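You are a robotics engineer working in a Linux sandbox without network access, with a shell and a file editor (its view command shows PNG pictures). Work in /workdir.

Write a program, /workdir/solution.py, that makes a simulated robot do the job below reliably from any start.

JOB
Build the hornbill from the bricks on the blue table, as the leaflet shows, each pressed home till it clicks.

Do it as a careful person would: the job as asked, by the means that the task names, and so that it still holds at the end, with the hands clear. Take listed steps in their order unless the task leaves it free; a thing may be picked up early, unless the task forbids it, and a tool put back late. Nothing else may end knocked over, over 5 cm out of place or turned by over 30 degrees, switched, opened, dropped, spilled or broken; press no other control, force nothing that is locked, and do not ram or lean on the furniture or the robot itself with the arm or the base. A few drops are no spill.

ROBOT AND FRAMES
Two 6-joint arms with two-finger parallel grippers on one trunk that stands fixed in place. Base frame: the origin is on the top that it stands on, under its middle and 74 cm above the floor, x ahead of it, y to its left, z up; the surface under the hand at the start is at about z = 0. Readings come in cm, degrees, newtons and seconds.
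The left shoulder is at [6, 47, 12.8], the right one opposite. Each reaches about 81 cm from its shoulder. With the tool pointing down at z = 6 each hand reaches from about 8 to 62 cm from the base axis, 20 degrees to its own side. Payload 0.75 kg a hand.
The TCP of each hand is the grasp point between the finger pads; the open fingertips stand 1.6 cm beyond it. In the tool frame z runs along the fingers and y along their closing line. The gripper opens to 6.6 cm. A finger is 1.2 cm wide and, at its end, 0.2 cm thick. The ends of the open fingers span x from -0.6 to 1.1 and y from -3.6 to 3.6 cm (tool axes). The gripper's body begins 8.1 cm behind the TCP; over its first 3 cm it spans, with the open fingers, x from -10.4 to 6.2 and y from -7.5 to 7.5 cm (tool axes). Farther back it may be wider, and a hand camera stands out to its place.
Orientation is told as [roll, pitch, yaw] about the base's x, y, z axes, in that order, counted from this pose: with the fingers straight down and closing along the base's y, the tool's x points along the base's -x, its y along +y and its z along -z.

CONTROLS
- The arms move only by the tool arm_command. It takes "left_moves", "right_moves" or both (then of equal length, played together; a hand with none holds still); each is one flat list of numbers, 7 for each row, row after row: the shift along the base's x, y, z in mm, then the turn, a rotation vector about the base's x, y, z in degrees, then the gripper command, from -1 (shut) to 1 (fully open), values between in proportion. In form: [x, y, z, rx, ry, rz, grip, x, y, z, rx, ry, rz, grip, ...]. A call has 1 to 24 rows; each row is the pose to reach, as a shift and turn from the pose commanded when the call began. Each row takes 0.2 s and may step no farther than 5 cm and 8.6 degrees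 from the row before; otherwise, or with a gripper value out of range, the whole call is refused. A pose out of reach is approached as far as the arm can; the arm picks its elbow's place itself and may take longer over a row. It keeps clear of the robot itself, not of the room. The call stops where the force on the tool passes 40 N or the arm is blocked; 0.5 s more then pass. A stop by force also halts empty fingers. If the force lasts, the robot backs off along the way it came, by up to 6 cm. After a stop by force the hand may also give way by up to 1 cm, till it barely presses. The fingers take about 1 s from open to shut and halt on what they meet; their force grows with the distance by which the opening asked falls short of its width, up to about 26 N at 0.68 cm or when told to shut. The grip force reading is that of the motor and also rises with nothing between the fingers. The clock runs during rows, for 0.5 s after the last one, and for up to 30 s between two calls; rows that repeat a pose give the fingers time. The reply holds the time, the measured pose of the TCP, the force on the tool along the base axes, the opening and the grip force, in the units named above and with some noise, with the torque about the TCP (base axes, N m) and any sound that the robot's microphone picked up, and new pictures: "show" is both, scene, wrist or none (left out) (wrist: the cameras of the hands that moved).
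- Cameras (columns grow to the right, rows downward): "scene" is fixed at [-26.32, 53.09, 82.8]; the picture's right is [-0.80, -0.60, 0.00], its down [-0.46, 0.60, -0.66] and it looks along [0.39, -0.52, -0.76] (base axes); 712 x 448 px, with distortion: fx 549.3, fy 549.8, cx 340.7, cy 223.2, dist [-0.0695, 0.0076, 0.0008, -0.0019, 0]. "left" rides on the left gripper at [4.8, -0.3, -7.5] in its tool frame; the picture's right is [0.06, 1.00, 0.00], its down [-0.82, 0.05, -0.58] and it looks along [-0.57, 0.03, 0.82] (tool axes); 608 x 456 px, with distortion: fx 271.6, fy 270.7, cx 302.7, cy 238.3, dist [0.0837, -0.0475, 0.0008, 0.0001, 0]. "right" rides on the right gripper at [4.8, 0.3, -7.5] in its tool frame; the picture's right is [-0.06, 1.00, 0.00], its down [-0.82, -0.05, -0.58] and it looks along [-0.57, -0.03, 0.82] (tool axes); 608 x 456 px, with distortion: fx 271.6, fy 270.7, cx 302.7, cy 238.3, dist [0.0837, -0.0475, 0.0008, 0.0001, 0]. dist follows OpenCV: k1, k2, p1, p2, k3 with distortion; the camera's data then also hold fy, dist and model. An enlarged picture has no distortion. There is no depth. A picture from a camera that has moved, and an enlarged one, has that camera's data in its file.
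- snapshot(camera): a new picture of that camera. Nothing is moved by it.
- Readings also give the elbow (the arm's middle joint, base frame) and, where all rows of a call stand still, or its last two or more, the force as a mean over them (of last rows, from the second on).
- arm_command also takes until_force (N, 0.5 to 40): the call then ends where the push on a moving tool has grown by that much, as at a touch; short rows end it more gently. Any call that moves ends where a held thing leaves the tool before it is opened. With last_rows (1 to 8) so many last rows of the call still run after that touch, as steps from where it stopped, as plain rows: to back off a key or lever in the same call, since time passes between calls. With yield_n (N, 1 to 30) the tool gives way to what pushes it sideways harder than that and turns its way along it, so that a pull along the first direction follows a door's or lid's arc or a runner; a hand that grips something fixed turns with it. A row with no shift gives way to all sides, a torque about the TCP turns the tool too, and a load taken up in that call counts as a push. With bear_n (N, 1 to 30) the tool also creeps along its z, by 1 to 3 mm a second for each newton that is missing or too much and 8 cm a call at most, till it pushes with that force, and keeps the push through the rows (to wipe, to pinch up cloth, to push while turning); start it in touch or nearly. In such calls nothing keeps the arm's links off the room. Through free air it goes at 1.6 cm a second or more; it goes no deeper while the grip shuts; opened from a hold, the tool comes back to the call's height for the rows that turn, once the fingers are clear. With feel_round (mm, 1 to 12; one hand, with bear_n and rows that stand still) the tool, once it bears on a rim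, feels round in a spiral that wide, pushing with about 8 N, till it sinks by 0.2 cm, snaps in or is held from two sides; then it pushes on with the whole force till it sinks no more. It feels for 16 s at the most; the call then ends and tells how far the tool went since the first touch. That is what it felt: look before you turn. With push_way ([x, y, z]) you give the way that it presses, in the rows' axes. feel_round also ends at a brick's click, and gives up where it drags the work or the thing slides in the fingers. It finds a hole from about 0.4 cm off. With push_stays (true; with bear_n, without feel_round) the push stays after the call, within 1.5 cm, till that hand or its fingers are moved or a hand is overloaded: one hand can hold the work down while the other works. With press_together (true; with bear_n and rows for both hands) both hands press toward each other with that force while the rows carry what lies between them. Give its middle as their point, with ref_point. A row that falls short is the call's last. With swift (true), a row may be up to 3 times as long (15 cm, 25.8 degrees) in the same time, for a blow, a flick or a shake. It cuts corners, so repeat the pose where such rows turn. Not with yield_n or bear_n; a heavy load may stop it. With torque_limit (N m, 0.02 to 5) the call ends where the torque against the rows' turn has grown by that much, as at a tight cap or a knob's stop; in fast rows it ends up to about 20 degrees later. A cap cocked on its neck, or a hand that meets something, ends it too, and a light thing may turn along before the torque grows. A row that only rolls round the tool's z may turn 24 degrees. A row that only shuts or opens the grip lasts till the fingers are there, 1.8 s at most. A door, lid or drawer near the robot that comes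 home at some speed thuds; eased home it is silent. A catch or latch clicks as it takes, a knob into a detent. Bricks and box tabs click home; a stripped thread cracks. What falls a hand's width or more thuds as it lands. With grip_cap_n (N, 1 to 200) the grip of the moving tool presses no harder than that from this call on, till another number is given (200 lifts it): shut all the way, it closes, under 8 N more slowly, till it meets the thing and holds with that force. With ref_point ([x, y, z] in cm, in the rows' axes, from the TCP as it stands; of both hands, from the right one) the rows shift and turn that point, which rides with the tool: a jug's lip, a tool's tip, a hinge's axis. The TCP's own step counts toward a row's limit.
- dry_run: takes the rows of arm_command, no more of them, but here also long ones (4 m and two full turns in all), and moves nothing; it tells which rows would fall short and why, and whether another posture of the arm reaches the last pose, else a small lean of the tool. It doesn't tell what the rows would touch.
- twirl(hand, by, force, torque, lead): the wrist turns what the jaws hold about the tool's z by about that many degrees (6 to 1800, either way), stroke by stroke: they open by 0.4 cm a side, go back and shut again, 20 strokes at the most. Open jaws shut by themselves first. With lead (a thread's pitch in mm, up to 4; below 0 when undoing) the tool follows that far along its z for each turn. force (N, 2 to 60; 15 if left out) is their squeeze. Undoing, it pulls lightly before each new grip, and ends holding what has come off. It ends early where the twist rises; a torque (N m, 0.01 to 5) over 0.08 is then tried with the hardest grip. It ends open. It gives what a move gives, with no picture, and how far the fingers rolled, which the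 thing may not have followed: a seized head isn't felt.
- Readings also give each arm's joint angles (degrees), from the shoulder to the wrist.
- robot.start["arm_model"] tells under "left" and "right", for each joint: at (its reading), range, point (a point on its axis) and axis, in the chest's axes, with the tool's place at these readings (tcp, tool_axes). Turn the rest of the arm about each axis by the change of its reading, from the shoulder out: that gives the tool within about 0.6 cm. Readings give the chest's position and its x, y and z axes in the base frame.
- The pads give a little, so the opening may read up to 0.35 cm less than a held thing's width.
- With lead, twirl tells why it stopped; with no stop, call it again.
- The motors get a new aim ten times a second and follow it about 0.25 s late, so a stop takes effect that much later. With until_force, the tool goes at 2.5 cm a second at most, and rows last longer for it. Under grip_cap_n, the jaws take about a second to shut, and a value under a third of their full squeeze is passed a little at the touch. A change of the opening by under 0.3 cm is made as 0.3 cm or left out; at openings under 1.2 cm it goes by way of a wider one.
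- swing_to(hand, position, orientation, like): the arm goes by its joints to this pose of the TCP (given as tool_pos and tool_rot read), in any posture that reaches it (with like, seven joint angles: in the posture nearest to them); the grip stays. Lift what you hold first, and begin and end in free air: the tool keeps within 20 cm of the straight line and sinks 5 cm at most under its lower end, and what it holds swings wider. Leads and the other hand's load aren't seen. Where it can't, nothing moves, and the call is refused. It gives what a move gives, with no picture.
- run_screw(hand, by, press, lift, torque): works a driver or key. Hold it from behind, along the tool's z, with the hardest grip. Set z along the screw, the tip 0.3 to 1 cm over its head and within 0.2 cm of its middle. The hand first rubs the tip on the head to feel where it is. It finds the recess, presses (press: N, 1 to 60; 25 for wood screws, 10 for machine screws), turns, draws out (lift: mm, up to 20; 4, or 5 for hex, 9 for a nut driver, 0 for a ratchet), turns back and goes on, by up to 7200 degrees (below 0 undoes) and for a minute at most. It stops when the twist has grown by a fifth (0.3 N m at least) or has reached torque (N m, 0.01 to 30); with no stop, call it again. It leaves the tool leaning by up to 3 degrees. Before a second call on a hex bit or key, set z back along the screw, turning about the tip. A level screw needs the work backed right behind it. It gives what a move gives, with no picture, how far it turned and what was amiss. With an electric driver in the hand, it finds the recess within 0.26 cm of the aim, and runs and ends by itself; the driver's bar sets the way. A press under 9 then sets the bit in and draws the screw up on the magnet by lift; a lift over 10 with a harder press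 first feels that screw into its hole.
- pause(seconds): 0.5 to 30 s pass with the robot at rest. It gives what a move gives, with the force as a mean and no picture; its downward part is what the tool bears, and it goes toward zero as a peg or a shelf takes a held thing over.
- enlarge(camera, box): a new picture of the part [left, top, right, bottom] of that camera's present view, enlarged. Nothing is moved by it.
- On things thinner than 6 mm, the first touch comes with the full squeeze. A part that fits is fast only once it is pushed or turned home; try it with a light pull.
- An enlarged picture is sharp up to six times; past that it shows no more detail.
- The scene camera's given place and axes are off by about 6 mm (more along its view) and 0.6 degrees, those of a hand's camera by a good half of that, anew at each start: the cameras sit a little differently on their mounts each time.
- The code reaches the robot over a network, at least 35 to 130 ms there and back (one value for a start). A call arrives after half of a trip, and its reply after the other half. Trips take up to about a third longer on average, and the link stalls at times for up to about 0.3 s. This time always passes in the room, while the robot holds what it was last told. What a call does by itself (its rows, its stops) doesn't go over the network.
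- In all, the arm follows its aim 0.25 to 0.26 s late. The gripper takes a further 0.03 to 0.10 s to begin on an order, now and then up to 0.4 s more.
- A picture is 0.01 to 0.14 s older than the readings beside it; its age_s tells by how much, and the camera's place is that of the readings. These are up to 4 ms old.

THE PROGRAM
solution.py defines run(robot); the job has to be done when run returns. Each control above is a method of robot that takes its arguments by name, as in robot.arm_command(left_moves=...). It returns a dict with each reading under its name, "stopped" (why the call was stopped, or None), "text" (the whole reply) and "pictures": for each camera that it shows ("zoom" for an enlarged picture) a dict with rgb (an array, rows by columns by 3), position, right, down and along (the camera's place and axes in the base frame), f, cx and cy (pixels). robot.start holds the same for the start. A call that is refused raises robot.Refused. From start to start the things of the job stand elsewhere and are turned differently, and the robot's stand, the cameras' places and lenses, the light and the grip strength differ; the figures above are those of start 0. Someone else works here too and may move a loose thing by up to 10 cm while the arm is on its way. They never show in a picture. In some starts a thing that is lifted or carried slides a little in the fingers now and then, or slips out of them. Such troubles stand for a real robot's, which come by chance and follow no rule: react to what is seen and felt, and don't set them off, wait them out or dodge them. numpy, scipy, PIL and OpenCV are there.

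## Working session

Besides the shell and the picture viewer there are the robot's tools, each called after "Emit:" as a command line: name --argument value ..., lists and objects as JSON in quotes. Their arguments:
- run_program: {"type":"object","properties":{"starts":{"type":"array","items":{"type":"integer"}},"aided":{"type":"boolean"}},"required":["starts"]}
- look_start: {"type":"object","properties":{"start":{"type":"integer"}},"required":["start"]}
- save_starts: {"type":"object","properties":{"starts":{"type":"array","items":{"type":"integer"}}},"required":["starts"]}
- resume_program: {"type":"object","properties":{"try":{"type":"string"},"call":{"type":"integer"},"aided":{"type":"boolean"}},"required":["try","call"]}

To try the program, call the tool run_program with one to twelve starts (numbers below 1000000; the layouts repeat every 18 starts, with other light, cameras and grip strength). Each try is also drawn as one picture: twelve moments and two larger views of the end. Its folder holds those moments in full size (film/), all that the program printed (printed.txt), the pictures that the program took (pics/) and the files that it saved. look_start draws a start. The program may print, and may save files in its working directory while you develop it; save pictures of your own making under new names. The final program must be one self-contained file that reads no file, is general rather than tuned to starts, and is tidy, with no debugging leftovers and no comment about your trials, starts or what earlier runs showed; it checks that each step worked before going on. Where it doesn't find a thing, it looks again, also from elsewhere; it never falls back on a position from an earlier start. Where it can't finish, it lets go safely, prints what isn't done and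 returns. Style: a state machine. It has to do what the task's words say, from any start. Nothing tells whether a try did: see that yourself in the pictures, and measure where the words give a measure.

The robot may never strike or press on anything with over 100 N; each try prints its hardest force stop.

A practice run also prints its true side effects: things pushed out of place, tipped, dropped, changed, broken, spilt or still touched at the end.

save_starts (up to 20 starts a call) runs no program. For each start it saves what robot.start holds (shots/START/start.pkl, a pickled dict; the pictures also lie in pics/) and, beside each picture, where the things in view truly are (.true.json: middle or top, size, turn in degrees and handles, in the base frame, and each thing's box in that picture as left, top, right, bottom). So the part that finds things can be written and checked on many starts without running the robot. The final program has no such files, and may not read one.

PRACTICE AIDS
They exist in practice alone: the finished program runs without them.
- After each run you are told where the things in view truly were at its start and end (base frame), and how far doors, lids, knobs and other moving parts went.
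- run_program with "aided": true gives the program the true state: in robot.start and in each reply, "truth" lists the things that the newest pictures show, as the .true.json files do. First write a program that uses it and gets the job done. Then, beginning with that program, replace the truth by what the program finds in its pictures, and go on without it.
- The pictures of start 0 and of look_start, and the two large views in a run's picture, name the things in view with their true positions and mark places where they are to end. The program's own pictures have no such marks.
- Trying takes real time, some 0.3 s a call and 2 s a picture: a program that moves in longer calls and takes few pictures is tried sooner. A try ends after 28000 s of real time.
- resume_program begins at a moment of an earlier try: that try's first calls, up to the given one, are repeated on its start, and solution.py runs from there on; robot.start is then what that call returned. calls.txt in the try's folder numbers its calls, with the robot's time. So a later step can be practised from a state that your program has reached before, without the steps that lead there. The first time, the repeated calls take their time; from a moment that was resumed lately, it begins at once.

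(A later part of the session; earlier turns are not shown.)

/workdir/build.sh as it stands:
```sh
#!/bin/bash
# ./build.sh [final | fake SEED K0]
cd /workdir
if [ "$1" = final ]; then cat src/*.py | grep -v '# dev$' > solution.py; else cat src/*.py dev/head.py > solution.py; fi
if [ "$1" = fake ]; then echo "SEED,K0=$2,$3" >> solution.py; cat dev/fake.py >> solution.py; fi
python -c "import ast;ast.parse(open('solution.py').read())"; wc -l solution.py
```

```bash
cd /workdir && cat src/c_arm.py src/e_plan.py
```

```text
# ----------------------------------------------------------------------------
# The arms. All poses are those of the grip: the point between the fingertips.
# ----------------------------------------------------------------------------

TIPS = pose(pos=(0.3, 0, 1.6))                               # the grip in the tool's frame
FULL_GAP = 6.6
JOINTS = [0, 1, 3, 4, 5, 6]
DEAD_BAND = np.array([0.4, 0.7, 0.5, 0.4, 0.5, 0.85])        # degrees that a joint trails its command
GIVE = np.array([0, 0.23, 0.24, 0, 0, 0])                    # degrees that it yields per N m
UPPER_AND_FOREARM, WRIST_TO_TIPS, WRIST_LIMIT = 60.2, 21.6, 168.0


class Halted(Exception):
    """A move ended early: the arm met something, or the brick left the fingers."""


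def nudged(a, step):
    """The pose shifted and turned by a step of six numbers in the base's axes."""
    return pose(turn(step[3:]) @ a[:3, :3], a[:3, 3] + step[:3])


def step_between(a, b):
    return np.r_[b[:3, 3] - a[:3, 3], turn_vector(b[:3, :3] @ a[:3, :3].T)]


def raised(a, height):
    return pose(pos=(0, 0, height)) @ a


class Arm:
    """One arm with its gripper. It commands each joint ahead by that joint's dead band."""

    def __init__(self, robot, side):
        self.robot, self.side = robot, side
        model = robot.start["arm_model"][side]
        chest = pose(Rotation.from_matrix(np.transpose(robot.start["chest axes"])).as_matrix(),
                     robot.start["chest position"])
        self.zero = np.array(model["at"])[JOINTS]
        self.pivots = carry(chest, model["point"])[JOINTS]
        self.axes = unit(np.array(model["axis"])[JOINTS]) @ chest[:3, :3].T
        axes = Rotation.from_matrix(np.transpose(model["tool_axes"])).as_matrix()
        self.home = chest @ pose(axes, model["tcp"]) @ TIPS
        self.shoulder = self.pivots[1]
        self.lean_error, self.rise_error, self.errors_seen = np.zeros(3), 0.0, []
        self.clicks = 0                    # heard during its moves, less the pops of bricks that came loose again
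        self.stops = 0                     # moves that were stopped since it last took a brick
        self.read(robot.start)
        self.aim = self.pose               # where the command brings the grip if nothing is in the way
        self.lead = np.zeros(6)            # how far the command is ahead of the aim, joint by joint
        self.opening = FULL_GAP

    def read(self, reply):
        side = self.side
        rot = Rotation.from_euler("xyz", reply[side + "_tool_rot"], degrees=True).as_matrix()
        self.pose = self.corrected(pose(rot @ FINGERS_DOWN, reply[side + "_tool_pos"]) @ TIPS)
        self.joints = np.array(reply[side + "_joint angles"])[JOINTS]
        self.gap = reply[side + "_finger_gap"]
        self.force = np.array(reply[side + "_wrist_force"])
        sounds = str(reply.get("heard"))
        self.clicks += sounds.count("click") - sounds.count("pop")

    def bearing(self, grip):
        return np.degrees(np.arctan2(*(grip[:2, 3] - self.shoulder[:2])[::-1]))

    def corrected(self, grip, way=1):
        """A pose as the motors read it, put right by what the camera has shown (way -1: back)."""
        return nudged(grip, way * np.r_[0, 0, self.rise_error, turn([0, 0, self.bearing(grip)]) @ self.lean_error])

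    def level_by(self, place):
        """Correct the readings so that a thing seen at this place stands level on the table, if it may."""
        tilt = turn_onto(place[:3, 2], UP)
        height = (self.pose[:3, 3] + tilt @ (place[:3, 3] - self.pose[:3, 3]))[2]
        errors = np.r_[self.lean_error + turn([0, 0, -self.bearing(self.pose)]) @ turn_vector(tilt), self.rise_error - height]
        odd = errors - np.median(self.errors_seen or [errors], 0)
        if norm(odd[:3]) > 3 or abs(odd[3]) > 0.8:
            return
        self.errors_seen.append(errors)
        self.lean_error, self.rise_error = errors[:3], errors[3]
        step = np.r_[0, 0, -height, turn_vector(tilt)]
        self.pose, self.aim = nudged(self.pose, step), nudged(self.aim, step)

    def forward(self, joints):
        """The grip's pose at these joint angles, and its step for a degree of each joint."""
        chain, pivots, axes = np.eye(4), [], []
        for axis, pivot, rot in zip(self.axes, self.pivots, turn(self.axes * (joints - self.zero)[:, None])):
            pivots.append(carry(chain, pivot))
            axes.append(chain[:3, :3] @ axis)
            chain = chain @ pose(rot, pivot - rot @ pivot)
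        grip = chain @ self.home
        return grip, np.r_[np.radians(np.cross(axes, grip[:3, 3] - pivots)).T, np.transpose(axes)]

    def solve(self, goal, joints):
        for _ in range(4):
            grip, rates = self.forward(joints)
            change = np.linalg.solve(rates.T @ rates + 1e-5 * np.eye(6), rates.T @ step_between(grip, goal))
            joints = joints + np.clip(change, -15, 15)
        return joints, rates

    def stance(self, grip):
        """A pose as bearing and distance from the shoulder, height, wrist angle and two tilts."""
        bearing, tilt = self.bearing(grip), turn_onto(-UP, grip[:3, 2])
        wrist = wrap(yaw_of(tilt.T @ grip[:3, :3] @ FINGERS_DOWN) - bearing)
        return np.r_[bearing, norm(grip[:2, 3] - self.shoulder[:2]), grip[2, 3], wrist, turn_vector(tilt)[:2]]

    def pose_of(self, stance):
        bearing, distance, height, wrist, *tilt = stance
        x, y = self.shoulder[:2] + distance * turn([0, 0, bearing])[:2, 0]
        return pose(turn([*tilt, 0]) @ turn([0, 0, bearing + wrist]) @ FINGERS_DOWN, (x, y, height))

    def spare_reach(self, grips):
        """By how much the arm could reach beyond the farthest of these poses."""
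        x, y, z = (grips[:, :3, 3] - WRIST_TO_TIPS * grips[:, :3, 2] - self.shoulder).T
        outward = np.hypot(x, y) - WRIST_TO_TIPS * np.radians(self.lean_error[1])
        return UPPER_AND_FOREARM - np.hypot(outward, z - self.rise_error).max()

    def within_reach(self, stance, spare):
        """The stance, drawn in as far as it takes to have so much reach to spare."""
        return stance - np.eye(6)[1] * 1.3 * max(0, spare - self.spare_reach(self.pose_of(stance)[None]))

    def can_take(self, grips):
        """Whether the robot's own check lets the arm go to these poses, one after the other."""
        start, rows = self.corrected(self.aim, -1) @ inverse(TIPS), []
        yaw = self.stance(self.aim)[[0, 3]].sum()
        for grip in grips:
            step = step_between(start, self.corrected(grip, -1) @ inverse(TIPS))
            wanted = self.stance(grip)[[0, 3]].sum() - yaw
            ways = [step[3:] + laps * 360 * unit(step[3:]) for laps in (0, -1)]
            rows += [*10 * step[:3], *min(ways, key=lambda way: norm(way - wanted * UP)), 1.0]
        try:
            return "short" not in self.robot.dry_run(**{self.side + "_moves": rows})["text"]
        except self.robot.Refused:
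            return False

    def path(self, stances, stride=3.0, twist=6.5):
        """Poses along these stances, a row apart."""
        poses = []
        for a, b in zip(stances, stances[1:]):
            change = b - a
            length = norm([np.radians(change[0]) * max(a[1], b[1]), *change[1:3]])
            angle = abs(change[0] + change[3]) + norm(change[4:])
            count = int(np.ceil(max(length / stride, angle / twist, 1e-3)))
            poses += [self.pose_of(a + change * k / count) for k in range(1, count + 1)]
        return poses

    def believe(self, share=1.0, drift=np.zeros(6)):
        """Take this share of the last miss, less a drift after it, as lasting: the next move makes up for it."""
        self.aim = nudged(self.aim, (step_between(self.aim, self.pose) - drift) * share)

    def follow(self, poses, opening=None, pushes=None):
        """Go through these poses, a row each, pushing down by so many newtons."""
        self.opening = self.opening if opening is None else opening
        start = self.corrected(self.aim, -1)
        joints, rates = self.solve(start, self.joints)
        rows = [(nudged(start, rates @ self.lead), self.aim)]
        for aim, push in zip(poses, pushes or [None] * len(poses)):
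            goal, before = self.corrected(aim, -1), joints
            joints, rates = self.solve(goal, joints)
            if push is None:
                self.lead = np.clip(self.lead + 8 * (joints - before), -DEAD_BAND, DEAD_BAND)
            else:
                self.lead = -GIVE * np.degrees(rates[2]) * push / 100
            last = rows[-1][0]
            step = step_between(last, nudged(goal, rates @ self.lead))
            count = int(max(norm(step[:3]) / 4.6, norm(step[3:]) / 8.3)) + 1
            rows += [(nudged(last, step * k / count), aim) for k in range(1, count + 1)]
        while len(rows) > 1:
            tools = [command @ inverse(TIPS) for command, _ in rows[:22]]
            moves = [[*step_between(tools[0], tool) * [10, 10, 10, 1, 1, 1], 2 * self.opening / FULL_GAP - 1]
                     for tool in tools[1:]]
            reply = self.robot.arm_command(**{self.side + "_moves": np.ravel(moves).tolist()})
            self.read(reply)
            rows = rows[len(moves):]
            self.aim = rows[0][1]
            miss = step_between(self.aim, self.pose)
            if reply["stopped"] or norm(miss[:3]) > 3.0 or norm(miss[3:]) > 10:
                self.aim, self.lead = self.pose, np.zeros(6)
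                self.stops += bool(reply["stopped"])
                raise Halted(reply["stopped"] or "the arm fell short")

    def go(self, goal, via=(), stride=3.0, opening=None):
        self.believe()
        self.follow(self.path([self.stance(self.pose), *via, self.stance(goal)], stride), opening)

    def rise(self, height, stride=3.0):
        self.go(self.pose_of(self.within_reach(self.stance(raised(self.pose, height)), 0.5)), stride=stride)

    def set_fingers(self, opening):
        self.follow([self.aim] * 2, opening)

    def push(self, goal, before, force):
        """Change the downward push toward the goal; slowly, since a jerk makes bricks pop loose."""
        pushes = np.linspace(before, force, int(abs(force - before) / 2) + 2)[1:]
        self.follow([goal] * len(pushes), pushes=list(pushes))

    def ease(self):
        """Stop pushing: command the grip to where it is."""
        self.follow([self.pose] * 2, pushes=[0, 0])

    def stroke(self, goal, away=np.zeros(3), depth=0.0):
        """Back off, come down onto the goal with every joint on the move, and go on down by depth.

        Joints that all arrive from a known side stop much more exactly than after a small correction.
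        """
        rates = self.solve(self.corrected(goal, -1), self.joints)[1]
        down = np.linalg.solve(rates, np.r_[-1.2 * UP, 0, 0, 0])
        change = down + np.linalg.solve(rates, np.r_[-away, 0, 0, 0])
        way = np.sign(np.where(np.abs(change) > 0.15, change, down))
        way[0] = np.sign(change[0]) if abs(change[0]) > 0.15 else 1
        way[3] = np.sign(rates[:3, 0] @ rates[:3, 3]) * way[0]
        way[5] = 1
        back = -rates @ (way * np.maximum(np.abs(change), (0.4, 0.35, 0.35, 0.4, 0.35, 0.8)))
        start = nudged(goal, back)
        poses = [raised(self.aim, 0.6)] if self.aim[2, 3] < goal[2, 3] + 0.6 else []
        poses += self.path([self.stance((poses or [self.aim])[0]), self.stance(start)], 1.2) + [start]
        poses += [nudged(goal, back * share) for share in (0.78, 0.58, 0.4, 0.25, 0.13, 0.05, 0)]
        poses += [raised(goal, -depth * share) for share in (0.33, 0.67, 1) if depth]
        self.follow(poses)


# ----------------------------------------------------------------------------
# What stands where, and what room the hands have
# ----------------------------------------------------------------------------

GRIP_HEIGHT = 0.75        # of the fingertips over a brick's foot
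CARRY_HEIGHT = 5.5        # of the fingertips over the table
LOOK_BACK, AIM_BACK = 8.0, 3.4            # the hand's distances from a brick for its first and second look
HOVER = 4.0               # of a brick over its seat
SPARE_REACH = 1.5         # nearer than this to full stretch an arm can't be relied on
DETOUR = 4.0              # the strain that is worth putting a brick down to take it anew


class Thing:
    """A part on the table. seen_by is the arm that measured it from near by, if one has."""

    def __init__(self, kind, place, seen_by=None):
        self.kind, self.place, self.seen_by = kind, place, seen_by
        self.visits = 0                    # how often a hand has come to measure it

    def distance_to(self, point):
        return norm(self.place[:2, 3] - point[:2])


def standing(kind, place):
    """The brick as it stands after it is let go at this place, if it falls onto its foot."""
    own = place @ kind.rest
    return Thing(kind.upright, flat_pose(*own[:2, 3], yaw_of(turn_onto(own[:3, 2], UP) @ own[:3, :3])))


class Post:
    """An upright cylinder, for the parts of the robot that stand on the table."""

    def __init__(self, radius, top):
        self.radius, self.top = radius, top

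    def distance(self, points):
        return np.maximum(np.hypot(points[..., 0], points[..., 1]) - self.radius, points[..., 2] - self.top)


def lattice(xs, ys, heights):
    return np.array([(x, y, -height) for x in xs for y in ys for height in heights], float)


def hand_points(gap):
    """Points all over the hand, in the grip's frame."""
    fingers = [lattice(np.linspace(-0.53 - 0.36 * h, 0.53 + 0.14 * h, 3), gap / 2 + np.array([0, 0.2 + 0.55 * h]), [h])
               for h in (0, 0.8, 1.6, 2.4, 3.4, 4.4)]
    fingers.append(lattice((-3.0, -0.7, 1.6), gap / 2 + np.array([0.6, 2.2, 3.8]), (5.5, 7, 8.5)))
    fingers = np.concatenate(fingers)
    return np.concatenate([fingers, fingers * (1, -1, 1),
                           lattice((3.5, 6.0), (-1.5, 1.5), (7.8, 11)),                     # camera
                           lattice((-4, -0.5, 3), np.linspace(-7.6, 7.6, 7), (9.7, 13)),    # rail
                           lattice((-11, -7.5), (-3, 3), (11, 15, 19)),                     # bracket
                           lattice((-4, 4), (-4, 4), (16, 20, 25))])                        # wrist


HAND_BODY = hand_points(FULL_GAP)[hand_points(FULL_GAP)[:, 2] < -5]


def opening_for(kind, grip_on_brick):
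    """The gap between the fingers with which they go down round a brick."""
    return min(FULL_GAP, np.ptp(kind.hull @ grip_on_brick[:3, 1]) + 2.0)


def backed(grip, distance):
    return grip @ pose(pos=(0, 0, -distance))


def hand_turn(yaw, pitch=0, roll=0):
    """The hand's axes; a pitch above zero lowers its camera."""
    return turn([0, 0, yaw]) @ FINGERS_DOWN @ turn([0, -pitch, 0]) @ turn([roll, 0, 0])


def squared(kind, hold):
    """The pose that a brick takes as the fingers shut on it: square to them and in their middle."""
    axes = (hold @ kind.rest)[:3, :3]
    across = axes[:, np.argmax(np.abs(axes[1]))]
    hold = pose(turn_onto(across * np.sign(across[1]), (0, 1, 0))) @ hold
    span = carry(hold, kind.hull)[:, 1]
    return pose(pos=(0, -(span.min() + span.max()) / 2, 0)) @ hold


def setting_down(kind, hold):
    """How awkward it is to set a held brick down as upright as can be, and the grip's pose for it (at yaw 0).

    The long brick can't be gripped by its ends, so from its side it is first stood on one.
    """
    top, options = kind.rest[:3, 0 if kind.long > 3 and abs(kind.rest[2, 1]) > 0.5 else 2], []
    for pitch in range(-45, 69):
        grip = pose(hand_turn(0, pitch))
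        leaning = angle_between((grip @ hold)[:3, :3] @ top, UP)
        foot = carry(grip @ hold, kind.hull)[:, 2].min()
        drop = max(0, foot + 1.0 - carry(grip, HAND_BODY)[:, 2].min())
        options.append((0.05 * max(0, leaning - 20) + 0.01 * leaning + 0.25 * drop, raised(grip, drop - foot)))
    return min(options, key=lambda option: option[0])


def grips_on_tipped(kind):
    """A tipped brick is best taken with the hand pitched the other way, so that it can be stood up."""
    grips, on_side = [], abs(kind.rest[2, 1]) > 0.5
    for axis, across in enumerate(kind.rest[:3, :3].T):
        if abs(across[2]) > 0.65 or (axis == 0 and (kind.long > 3 or (kind.sloped and not on_side))):
            continue
        spot, deeper = kind.middle, 0.5
        if kind.sloped and axis != 1:      # only its foot and its row of studs give a hold
            spot, deeper = carry(kind.rest, (0, 0, 0.55) if axis == 0 else (kind.solid.studs[0, 0], 0, 1.17)), 0.2
        for side, pitch, roll in product((-90, 90), (-38, -25, -10, 10, 25, 38, 48), (0, -14, 14)):
            grip = pose(hand_turn(np.degrees(np.arctan2(across[1], across[0])) + side, pitch, roll), spot)
            grip = backed(grip, -np.clip(spot[2] - 0.9 - 0.02 * abs(roll), 0, deeper))
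            righting = setting_down(kind, squared(kind, inverse(grip)))[0]
            grips.append((righting + 0.005 * abs(pitch) + 0.15 * abs(roll), grip))
    return grips


@cache
def grips_on(kind):
    """The ways to take a brick, as (awkwardness, pose of the grip in the brick's frame)."""
    if kind.upright is not kind:
        return grips_on_tipped(kind)
    grips = []
    for yaw in (0, 180) if kind.long > 3 else (0, 90, 180, 270):
        endwise = yaw % 180 == 90 and kind.period != 90
        spot = (0, 0, 0.3 if kind.sloped else GRIP_HEIGHT) if endwise else (kind.grip, 0, GRIP_HEIGHT)
        for pitch, roll in product((0, -15, 15, -28, 28, -40, 40), (0,) if endwise else (0, -14, 14)):
            awkward = 0.04 * abs(pitch) + 1.5 * (abs(pitch) > 30) + 0.15 * abs(roll) + endwise * (4.0 if kind.sloped else 1.0)
            grips.append((awkward, pose(hand_turn(yaw, pitch, roll), spot + 0.15 * UP * bool(roll))))
    return grips


def faces_camera(hold):
    """Whether a held brick has its +x end toward the hand's camera, and so hides more of its seat."""
    return hold[0, 0] > 0


def holds_for(step, hold):
    """A held brick's poses in the grip's frame, one for each way round that it can go onto its seat."""
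    for twin in step.kind.twins():
        grip = inverse(hold @ twin)
        along, height = grip[0, 3] - step.kind.grip, grip[2, 3]
        least, most = (-0.4, 0.4 if step.kind.long == 3 else 0.55) if step.beside else (-0.6, 0.6)
        square = abs(grip[1, 1]) > 0.99 and angle_between(grip[:3, 2], -UP) < 10
        if square and least < along < most and 0.35 < height < 1.3:
            yield hold @ twin


class Table:
    """What is known of the things on the table."""

    def __init__(self, arms):
        self.arms = arms
        self.bricks, self.model, self.leaflet = [], None, None
        self.built = 0
        self.refused = []                  # (arm, pose) to which no way was found
        self.posts = [(Post(4.5, 13), np.eye(4), 0.0), (Post(2.5, 99), np.eye(4), 0.0)]
        self.posts += [(Post(radius, top), flat_pose(*arm.shoulder[:2], 0), 0.0)
                       for arm in arms for radius, top in ((8.3, 13), (10.0, 0.5))]

    def obstacles(self, without=None, built=None):
        """Each as (shape, pose, margin). built below zero leaves the model out."""
        built = self.built if built is None else built
        found = self.posts + [(brick.kind.solid, brick.place @ brick.kind.rest, 0.25)
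                              for brick in self.bricks if brick is not without]
        if self.leaflet is not None:
            found.append((LEAFLET, self.leaflet, 1.0))
        if self.model and built >= 0:
            found += [(solid, self.model.place @ seat, 0.4) for solid, seat in MODELS[built].parts]
        return found

    def is_built_in(self, kind, place):
        """Whether a brick at this place would be inside the model: then it is one of the model's own."""
        middle = carry(inverse(self.model.place) @ place, kind.middle)
        return any(solid.distance(carry(inverse(seat), middle)) < 0.25 for solid, seat in self.model.kind.parts[1:])

    @staticmethod
    def room(grips, points, obstacles):
        """For each pose of the grip, the least room that these points of the hand have."""
        spots = points @ grips[:, :3, :3].transpose(0, 2, 1) + grips[:, None, :3, 3]
        room = np.full(len(grips), 9.0)
        for shape, place, margin in obstacles:
            near = np.linalg.norm(grips[:, :2, 3] - place[:2, 3], axis=1) < (45 if shape is LEAFLET else 28)
            if near.any():
                room[near] = np.minimum(room[near], shape.distance(carry(inverse(place), spots[near])).min(1) - margin)
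        return room

    def strain(self, arm, grips, gap, obstacles):
        """How tight these poses are for the arm: 0 if they are easy, infinite if it can't take them."""
        grips = np.array(grips)
        spare, wrist = arm.spare_reach(grips), abs(arm.stance(grips[0])[3])
        outward = grips[0, :2, 2] @ unit(grips[0, :2, 3] - arm.shoulder[:2])      # this straightens the wrist
        if spare < SPARE_REACH or wrist > WRIST_LIMIT or outward > 0.5 or carry(grips[0], HAND_BODY)[:, 2].min() < 0.5:
            return np.inf
        if any(other is arm and np.abs((grips - goal) * (10, 10, 10, 1)).max((1, 2)).min() < 2 for other, goal in self.refused):
            return np.inf
        room = self.room(grips, hand_points(gap), obstacles).min()
        if room < -1.0:
            return np.inf
        return 0.6 * max(0, 2 - room) + 5 * max(0, 0.2 - room) + 0.7 * max(0, 5 - spare) + 0.04 * max(0, wrist - 145)

    def seating(self, arm, step, hold):
        """The strain of putting a held brick onto its seat, and the hold that does it best."""
        options = [(np.inf, None)]
        for twin in holds_for(step, hold):
            grip = self.model.place @ step.seat @ inverse(twin)
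            grips = [raised(grip, height) for height in (0, 2, HOVER)]
            poor_view = faces_camera(twin) * (5.0 if step.kind is YELLOW_SLOPE else 0 if step is STEPS[0] else 2.0)
            options.append((self.strain(arm, grips, 4.4, self.obstacles(built=-1)) + poor_view, twin))
        return min(options, key=lambda option: option[0])

    def easiest_seating(self, step):
        """The least strain with which a step can be done at all, and the arm for it."""
        holds = [inverse(on_brick) for awkward, on_brick in grips_on(step.kind) if not awkward]
        return min(((self.seating(arm, step, hold)[0], arm) for arm in self.arms for hold in holds), key=lambda o: o[0])

    def pickings(self, brick, step=None, built=None, plain=False):
        """The ways to pick a brick up, as (cost, arm, grip); dearer if it can't go on to the step's seat."""
        obstacles, options = self.obstacles(brick, built), []
        least = min(self.easiest_seating(step)[0], 99) if step else 0
        for arm in self.arms:
            if brick.distance_to(arm.shoulder) > 70:
                continue
            for awkward, on_brick in grips_on(brick.kind):
                if plain and awkward > 0:
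                    continue
                grip = brick.place @ on_brick
                grips = [backed(grip, distance) for distance in (0, 2, 4, 6, LOOK_BACK)]
                cost = awkward + self.strain(arm, grips, opening_for(brick.kind, on_brick), obstacles)
                if step and cost < np.inf:
                    cost += min(DETOUR, self.seating(arm, step, inverse(on_brick))[0] - least)
                if cost < np.inf:
                    options.append((cost, arm, grip))
        return sorted(options, key=lambda option: option[0])

    def resting_grip(self, arm, kind, hold, taboo):
        """Where this arm can let go of a held brick so that it can be taken from there to its seat."""
        step = next(step for step in STEPS[self.built:] if step.kind is kind.upright)
        taker = self.easiest_seating(step)[1]
        spots = np.array([(x, y, 0) for x in np.arange(8, 52, 1.5) for y in np.arange(-42, 42.1, 1.5)])

        def beyond(point, distance):
            return np.linalg.norm(spots[:, :2] - point[:2], axis=1) - distance

        limits = [np.full(len(spots), 3.0 if kind.upright is kind else 6.0), beyond(np.zeros(2), 14),
                  beyond(self.model.place[:, 3], 11.5 if self.model.seen_by else 20)]
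        limits += [beyond(brick.place[:, 3], 0.5 + kind.radius + brick.kind.radius) for brick in self.bricks]
        limits += [beyond(thing.place[:, 3], 4) for thing in taboo]
        limits += [-beyond(other.shoulder, 57) for other in (arm, taker)]
        limits += [beyond(other.shoulder, 21) for other in self.arms]
        if self.leaflet is not None:
            limits.append(LEAFLET.distance(carry(inverse(self.leaflet), spots)) - 7)
        merit = np.min(limits, 0) - 0.02 * beyond(arm.pose[:, 3], 0) - 0.02 * beyond(self.model.place[:, 3], 0)
        obstacles, options, low = self.obstacles(), [(np.inf, None)], setting_down(kind, hold)[1]
        for _ in range(12):
            spot = spots[np.argmax(merit)]
            merit[beyond(spot, 2.5) < 0] = -np.inf
            for yaw in range(0, 360, 20):
                grip = flat_pose(*spot[:2], yaw) @ low
                grips = [grip, raised(grip, 2.5), *(backed(grip, distance) for distance in (2, 4, 6))]
                cost = self.strain(arm, grips, opening_for(kind, inverse(hold)), obstacles)
                cost += 0.002 * abs(arm.stance(grip)[3] - arm.stance(arm.pose)[3])
                cost += 3 * max(0, 0.5 - self.room(grip[None], carry(hold, kind.hull), obstacles)[0])
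                if cost < options[0][0]:
                    onward = self.pickings(standing(kind, grip @ hold), step, STEPS.index(step), plain=True)
                    options.append((cost + (onward[0][0] if onward else 9), grip))
                    options.sort(key=lambda option: option[0])
            if options[0][0] < 1.5:
                break
        note("spot cost", options[0][0])  # dev
        return options[0][1]

    def way(self, arm, goal, load=()):
        """Stances by which the arm gets to the goal with room to spare, with these points as its load."""
        a, b = arm.stance(arm.pose), arm.stance(goal)
        points, obstacles = np.concatenate([hand_points(arm.opening), np.reshape(load, (-1, 3))]), self.obstacles()

        def moved(stance, height, least=0, most=99):
            stance = np.r_[stance[0], np.clip(stance[1], least, most), max(stance[2], height), stance[3:]]
            return arm.within_reach(stance, SPARE_REACH)

        ways = [[]] if norm(goal[:3, 3] - arm.pose[:3, 3]) < 12 else []
        for height, radius in sorted(((h, r) for h in (CARRY_HEIGHT, 9, 13, 18, 24, 30) for r in (99, 44, 36, 28, 21)),
                                     key=lambda hr: 1.5 * hr[0] + max(0, a[1] - hr[1]) + max(0, b[1] - hr[1])):
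            ways.append([moved(a, min(height, 13)), moved(a, height, 21, radius),
                         moved(b, height, 21, radius), moved(b, min(height, 13))])
        tight = []
        for via in ways:
            grips = np.array([arm.pose] + arm.path([a, *via, b], 1.5, 10))
            if arm.spare_reach(grips[1:]) < min(SPARE_REACH, arm.spare_reach(grips[[0, -1]])) - 0.3:
                continue
            room, wanted = self.room(grips, points, obstacles), np.full(len(grips), 1.8)
            for end in (0, -1):
                wanted = np.minimum(wanted, room[end] + 0.3 * np.linalg.norm(grips[:, :3, 3] - grips[end, :3, 3], axis=1))
            lack, checks = (wanted - room).max(), grips[::-(len(grips) // 20 + 1)][::-1]
            if lack < 0.2 and arm.can_take(checks):
                return via
            if lack >= 0.2 and room.min() > min(0, room[0], room[-1]) - 0.5:
                tight.append((lack, via, checks))
        for _, via, checks in sorted(tight, key=lambda option: option[0])[:6]:
            if arm.can_take(checks):
                return via
        self.refused.append((arm, goal))
        raise Halted("there is no clear way")
```

```bash
cd /workdir && python - <<'E'
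import glob,re
n=0
for f in sorted(glob.glob('runs/*/log.txt')):
    c=0;step=None;ev=[]
    for l in open(f):
        m=re.search(r'state (\w+) (\w+) (\d+)',l)
        if m and m.group(3)!=step:
            if any('pop' in e for e in ev): print(f,step,ev)
            step=m.group(3);ev=[]
        if m: st=m.group(1)
        if 'heard' in l:
            ev.append(l.split()[0]+':'+st+':'+re.search(r"heard: ([^']*)",l).group(1))
    if any('pop' in e for e in ev): print(f,step,ev)
E
cat runs/038_start129/printed.txt | tail -20 | cut -c1-300
```

```text
runs/018_start4/log.txt 4 ['2000:press:pop']
runs/019_start4/log.txt 3 ['202:press:pop']
runs/019_start4/log.txt 4 ['235:press:pop']
runs/019_start7/log.txt 7 ['407:press:pop']
runs/019_start9/log.txt 4 ['195:release:pop, click']
runs/023_start1/log.txt 8 ['423:press:click', '424:press:pop', '432:tamp:click']
runs/023_start13/log.txt 5 ['297:fit_on:thud', '349:press:click', '350:press:pop', '360:tamp:click']
runs/023_start14/log.txt 3 ['261:press:click', '262:press:pop', '270:tamp:click']
runs/024_start18/log.txt 6 ['434:press:click', '437:release:pop', '444:tamp:click']
runs/024_start20/log.txt 4 ['230:press:click', '231:press:pop', '240:tamp:click']
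runs/024_start22/log.txt 3 ['226:press:click', '229:release:pop', '235:tamp:click']
runs/024_start24/log.txt 6 ['331:press:click', '332:press:pop', '334:release:pop', '342:tamp:click']
runs/024_start39/log.txt 5 ['289:press:click', '290:press:pop', '299:tamp:click']
runs/024_start39/log.txt 8 ['450:press:pop', '453:press:click']
runs/029_start14/log.txt 6 ['489:press:pop', '498:tamp:click']
runs/029_start14/log.txt 8 ['714:grasp:pop']
runs/029_start2/log.txt 2 ['164:press:click', '167:release:pop', '174:tamp:click']
runs/029_start4/log.txt 8 ['994:put_down:pop, pop', '1000:put_down:click, pop', '1002:put_down:pop, click, click']
runs/030_start104/log.txt 5 ['432:tamp:pop, click']
runs/030_start106/log.txt 7 ['666:press:click', '667:recover:pop', '669:press:click, pop, click', '672:release:pop, click']
runs/030_start107/log.txt 3 ['313:press:click', '314:press:pop', '322:tamp:click']
runs/030_start108/log.txt 5 ['295:press:click', '296:press:pop', '305:tamp:click']
runs/033_start11/log.txt 6 ['638:press:pop', '647:tamp:click']
runs/033_start11/log.txt 7 ['791:press:click, pop', '800:tamp:click']
runs/033_start6/log.txt 5 ['322:fit_on:thud', '499:press:pop', '508:tamp:click']
runs/033_start6/log.txt 8 ['732:fit_on:thud', '806:release:pop', '813:tamp:click']
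runs/034_start117/log.txt 7 ['420:press:click', '421:press:pop', '429:tamp:click']
runs/034_start122/log.txt 6 ['371:press:pop', '380:tamp:click']
runs/036_start128/log.txt 5 ['330:press:click', '331:press:pop', '340:tamp:click']
runs/036_start131/log.txt 8 ['797:press:click', '800:release:pop', '806:tamp:click']
runs/036_start132/log.txt 5 ['396:put_down:pop, click', '407:put_down:pop, click', '413:put_down:pop, pop', '418:put_down:click', '424:put_down:pop, pop', '425:put_down:click', '430:put_down:pop, pop, click', '442:put_down:pop, click', '447:put_down:pop, click']
runs/036_start133/log.txt 4 ['301:press:click', '302:press:pop', '310:tamp:click']
runs/036_start134/log.txt 4 ['342:put_down:pop', '347:put_down:click', '348:put_down:pop', '358:put_down:pop', '359:put_down:pop']
runs/036_start135/log.txt 1 ['96:press:click', '97:press:pop', '105:tamp:click']
runs/036_start136/log.txt 3 ['291:put_down:pop', '327:put_down:click', '406:tamp:pop, click']
runs/036_start137/log.txt 2 ['363:press:click, pop', '372:tamp:click, pop, click']
runs/036_start137/log.txt 4 ['503:press:click', '504:press:pop', '512:tamp:click']
runs/036_start137/log.txt 8 ['1094:press:click, pop', '1102:tamp:click']
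runs/037_start129/log.txt 3 ['225:press:click', '226:press:pop', '228:release:click']
runs/037_start132/log.txt 1 ['126:press:click', '127:press:pop', '135:tamp:click']
runs/037_start139/log.txt 3 ['200:release:pop', '207:tamp:click']
runs/037_start139/log.txt 4 ['260:press:click', '263:release:pop', '269:tamp:click']
runs/037_start140/log.txt 6 ['663:press:click', '666:release:pop', '673:tamp:click']
runs/038_start129/log.txt 5 ['74:press:pop', '83:tamp:click']
Not done: None. Still to go on: black 2x2 brick, yellow 2x3 slope, red 2x2 slope
real 436 cpu 9 strokes 8 halts 0
```

```bash
cd /workdir && cat dev/head.py dev/fake.py dev/resume.py dev/x/go3.py
```

```text
# ---- dev only
import pickle as _pk, traceback as _tb, time as _time
_LOG=[]; _CALLS=[]; _T0=_time.time()
def note(*a):
    def f(x):
        if isinstance(x,np.ndarray): return '['+' '.join(f'{v:.2f}' for v in x.ravel())+']'
        if isinstance(x,(float,np.floating)): return f'{x:.2f}'
        return str(x)
    _LOG.append(f'{len(_CALLS):4d} '+' '.join(f(x) for x in a))
class _Rec:
    def __init__(s,r): s.r=r; s.start=r.start; s.Refused=r.Refused
    def __getattr__(s,n):
        def call(**k):
            rep=getattr(s.r,n)(**k); c=dict(rep); c['pictures']={p:{a:b for a,b in d.items() if a!='rgb'} for p,d in rep.get('pictures',{}).items()}
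            _CALLS.append((n,k,c))
            if n=='arm_command':
                e=[l for l in rep['text'].split('\n') if not l.startswith(('left_','right_','chest','time','stops so','left joints allow','right joints allow'))]
                if e: note('   >>',e)
            return rep
        return call
_run=run
def run(robot):
    try: _run(_Rec(robot))
    except Exception: _LOG.append(_tb.format_exc()); print(_tb.format_exc()[-600:])
    finally:
        open('log.txt','w').write('\n'.join(_LOG)+'\n'); _pk.dump((robot.start,_CALLS),open('calls.pkl','wb'))
        print('real',round(_time.time()-_T0),'cpu',round(_time.process_time()),'strokes',sum('MISS' in l for l in _LOG),'halts',sum('HALT' in l for l in _LOG))

# fake slips
_B=[]; _init=Builder.__init__
def _i(s,r):
    _init(s,r); _B.append(s); s._rng=np.random.default_rng(int(abs(r.start['left_tool_pos'][0]*1000+r.start['right_tool_rot'][0]*100+r.start['right_wrist_force'][1]*7777))+SEED); s._done=set(); s._in=False
    s._k0=int(s._rng.integers(0,K0))
Builder.__init__=_i
_fit=Builder.fit_on
def fit_on(s):
    s._in=True; s._mode=s._rng.random()<0.5
    try: return _fit(s)
    finally: s._in=False
Builder.fit_on=fit_on
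_follow=Arm.follow
def _f(a,poses,opening=None,pushes=None):
    b=_B[0] if _B else None
    if b and b._in and b.table.built>=b._k0 and b.table.built not in b._done:
        seat=b.table.model.place@b.step.seat
        ok=[k for k,p in enumerate(poses) if b.table.model.distance_to(p[:,3])<7.5 and (inverse(seat)@p@b.hold)[2,3]>2.0]
        travel=norm(poses[0][:3,3]-poses[-1][:3,3])>5
        if ok and (b._mode or not travel):
            k=int(b._rng.choice(ok)); b._done.add(b.table.built)
            _follow(a,poses[:k+1]); rel=inverse(seat)@a.pose@b.hold
            _follow(a,[a.aim]*2,3.8); _follow(a,[a.aim]*2,0)
            note('FAKE',b.table.built,rel[:3,3],turn_vector(rel))
            _follow(a,poses[k:k+2])
            raise Halted('fake slip: the held thing left the tool')
    return _follow(a,poses,opening,pushes)
Arm.follow=_f
MOST_ROUNDS=1
MOST_STATES=75
"""resume.py RUN/START CALL EXPERIMENT.py : solution.py = present src + state of that try after CALL + experiment(b)"""
import sys,pickle,base64,zlib,glob,copy,numpy as np
sys.path.insert(0,'/workdir/dev')
from replay import *
r,upto,exp=sys.argv[1],int(sys.argv[2]),sys.argv[3]
g={}; code=open(rundir(r)+'/solution.py').read().split('# ---- dev only')[0]
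exec(compile(code,'sol','exec'),g); fk=Fake(r,upto); g['note']=lambda *a:None
f0=g['Arm'].follow
def follow(s,*a,**k):
    keep=(s.aim,s.lead,s.opening); n=fk.n
    try: return f0(s,*a,**k)
    except Stop:
        if fk.n==n: s.aim,s.lead,s.opening=keep
        raise
g['Arm'].follow=follow
full=open(rundir(r)+'/solution.py').read()
if '# fake slips' in full: exec(full[full.index('SEED,K0='):],g)
b=g['Builder'](fk)
try: b.run()
except Stop: pass
def who(x): return None if x is None else 'scene' if x is b.scene else x.side
def kind(k):
    if k in g['MODELS']: return ('M',g['MODELS'].index(k))
    return ('B',g['BRICKS'].index(k.upright),None if k.upright is k else k.upright.tipped().index(k))
def thing(t): return None if t is None else (kind(t.kind),t.place,who(t.seen_by))
st={k:v for k,v in fk.start.items() if k!='pictures'}
st['pictures']={p:{**d,'rgb':np.zeros_like(d['rgb'])} for p,d in fk.start['pictures'].items()}
S=dict(start=st,arms=[{k:v for k,v in a.__dict__.items() if k not in('robot',)} for a in b.arms],mounts=[b.eyes[a].mount for a in b.arms],scene=b.scene.first.pose,
  bricks=[thing(t) for t in b.table.bricks],model=thing(b.table.model),leaflet=b.table.leaflet,built=b.table.built,arm=b.arm.side,
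  brick=b.table.bricks.index(b.brick) if b.brick in b.table.bricks else thing(b.brick),grip=b.grip,hold=b.hold,miss=b.miss,surveyed=b.surveyed)
blob=base64.b64encode(zlib.compress(pickle.dumps(S))).decode()
src=''.join(open(f).read() for f in sorted(glob.glob('/workdir/src/*.py')))+open('/workdir/dev/head.py').read()
src+='''
import base64,zlib
def _restore(robot):
    S=_pk.loads(zlib.decompress(base64.b64decode("%s")))
    robot.start=S['start']; b=Builder(robot); side={a.side:a for a in b.arms}; side['scene']=b.scene; side[None]=None
    def kind(k): return MODELS[k[1]] if k[0]=='M' else BRICKS[k[1]] if k[2] is None else BRICKS[k[1]].tipped()[k[2]]
    def thing(t): return None if t is None else Thing(kind(t[0]),t[1],side[t[2]])
    for a,d,m in zip(b.arms,S['arms'],S['mounts']): a.__dict__.update(d); a.errors_seen=a.errors_seen or [np.r_[a.lean_error,a.rise_error]]*3; b.eyes[a].mount=m
    b.scene.first.pose=S['scene']; t=b.table
    t.bricks=[thing(x) for x in S['bricks']]; t.model=thing(S['model']); t.leaflet=S['leaflet']; t.built=S['built']
    b.arm=side[S['arm']]; b.brick=t.bricks[S['brick']] if isinstance(S['brick'],int) else thing(S['brick'])
    b.grip,b.hold,b.miss,b.surveyed=S['grip'],S['hold'],S['miss'],S['surveyed']
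    return b
def _run(robot): experiment(_restore(robot))
def say(b,*a):
    rep=_CALLS[-1][2]; s=b.arm.side
    print(*a,rep.get('heard') or '-','F',rep.get(s+'_wrist_force'),'M',rep.get(s+'_moment'),rep.get(s+'_tool_pos'),rep.get(s+'_tool_rot'),rep.get(s+'_finger_gap'))
''' % blob + open(exp).read()
open('/workdir/solution.py','w').write(src); print('ok',len(src),'built',b.table.built,'arm',b.arm.side)
def experiment(b):
    global STOP
    STOP=b.table.built+1; ch=b.choose
    b.choose=lambda: None if b.table.built==STOP else ch()
    b.choose.__name__='choose'; b.prepare=b.choose; b.run()
```

```bash
cd /workdir && python - <<'E'
import glob,re,collections
C=collections.Counter();T=collections.Counter()
for f in sorted(glob.glob('runs/*/log.txt')):
    step=None;k=0;st=''
    for l in open(f):
        m=re.search(r'state (\w+) (\w+) (\d+)',l)
        if m:
            st=m.group(1)
            if m.group(3)!=step or st=='release': step=m.group(3);k=0
            if st=='tamp': k+=1;T[k]+=1
        if 'heard' in l and 'click' in l and st=='tamp':
            C[k]+=1
            if k>1: print(f,step,k,l.strip()[:80])
print(T,C)
E
cp -r src src_v39; ./build.sh
```

```text
runs/037_start132/log.txt 4 3 339    >> ['heard: click']
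Counter({1: 520, 2: 15, 3: 15}) Counter({1: 263, 3: 1})
1975 solution.py
```

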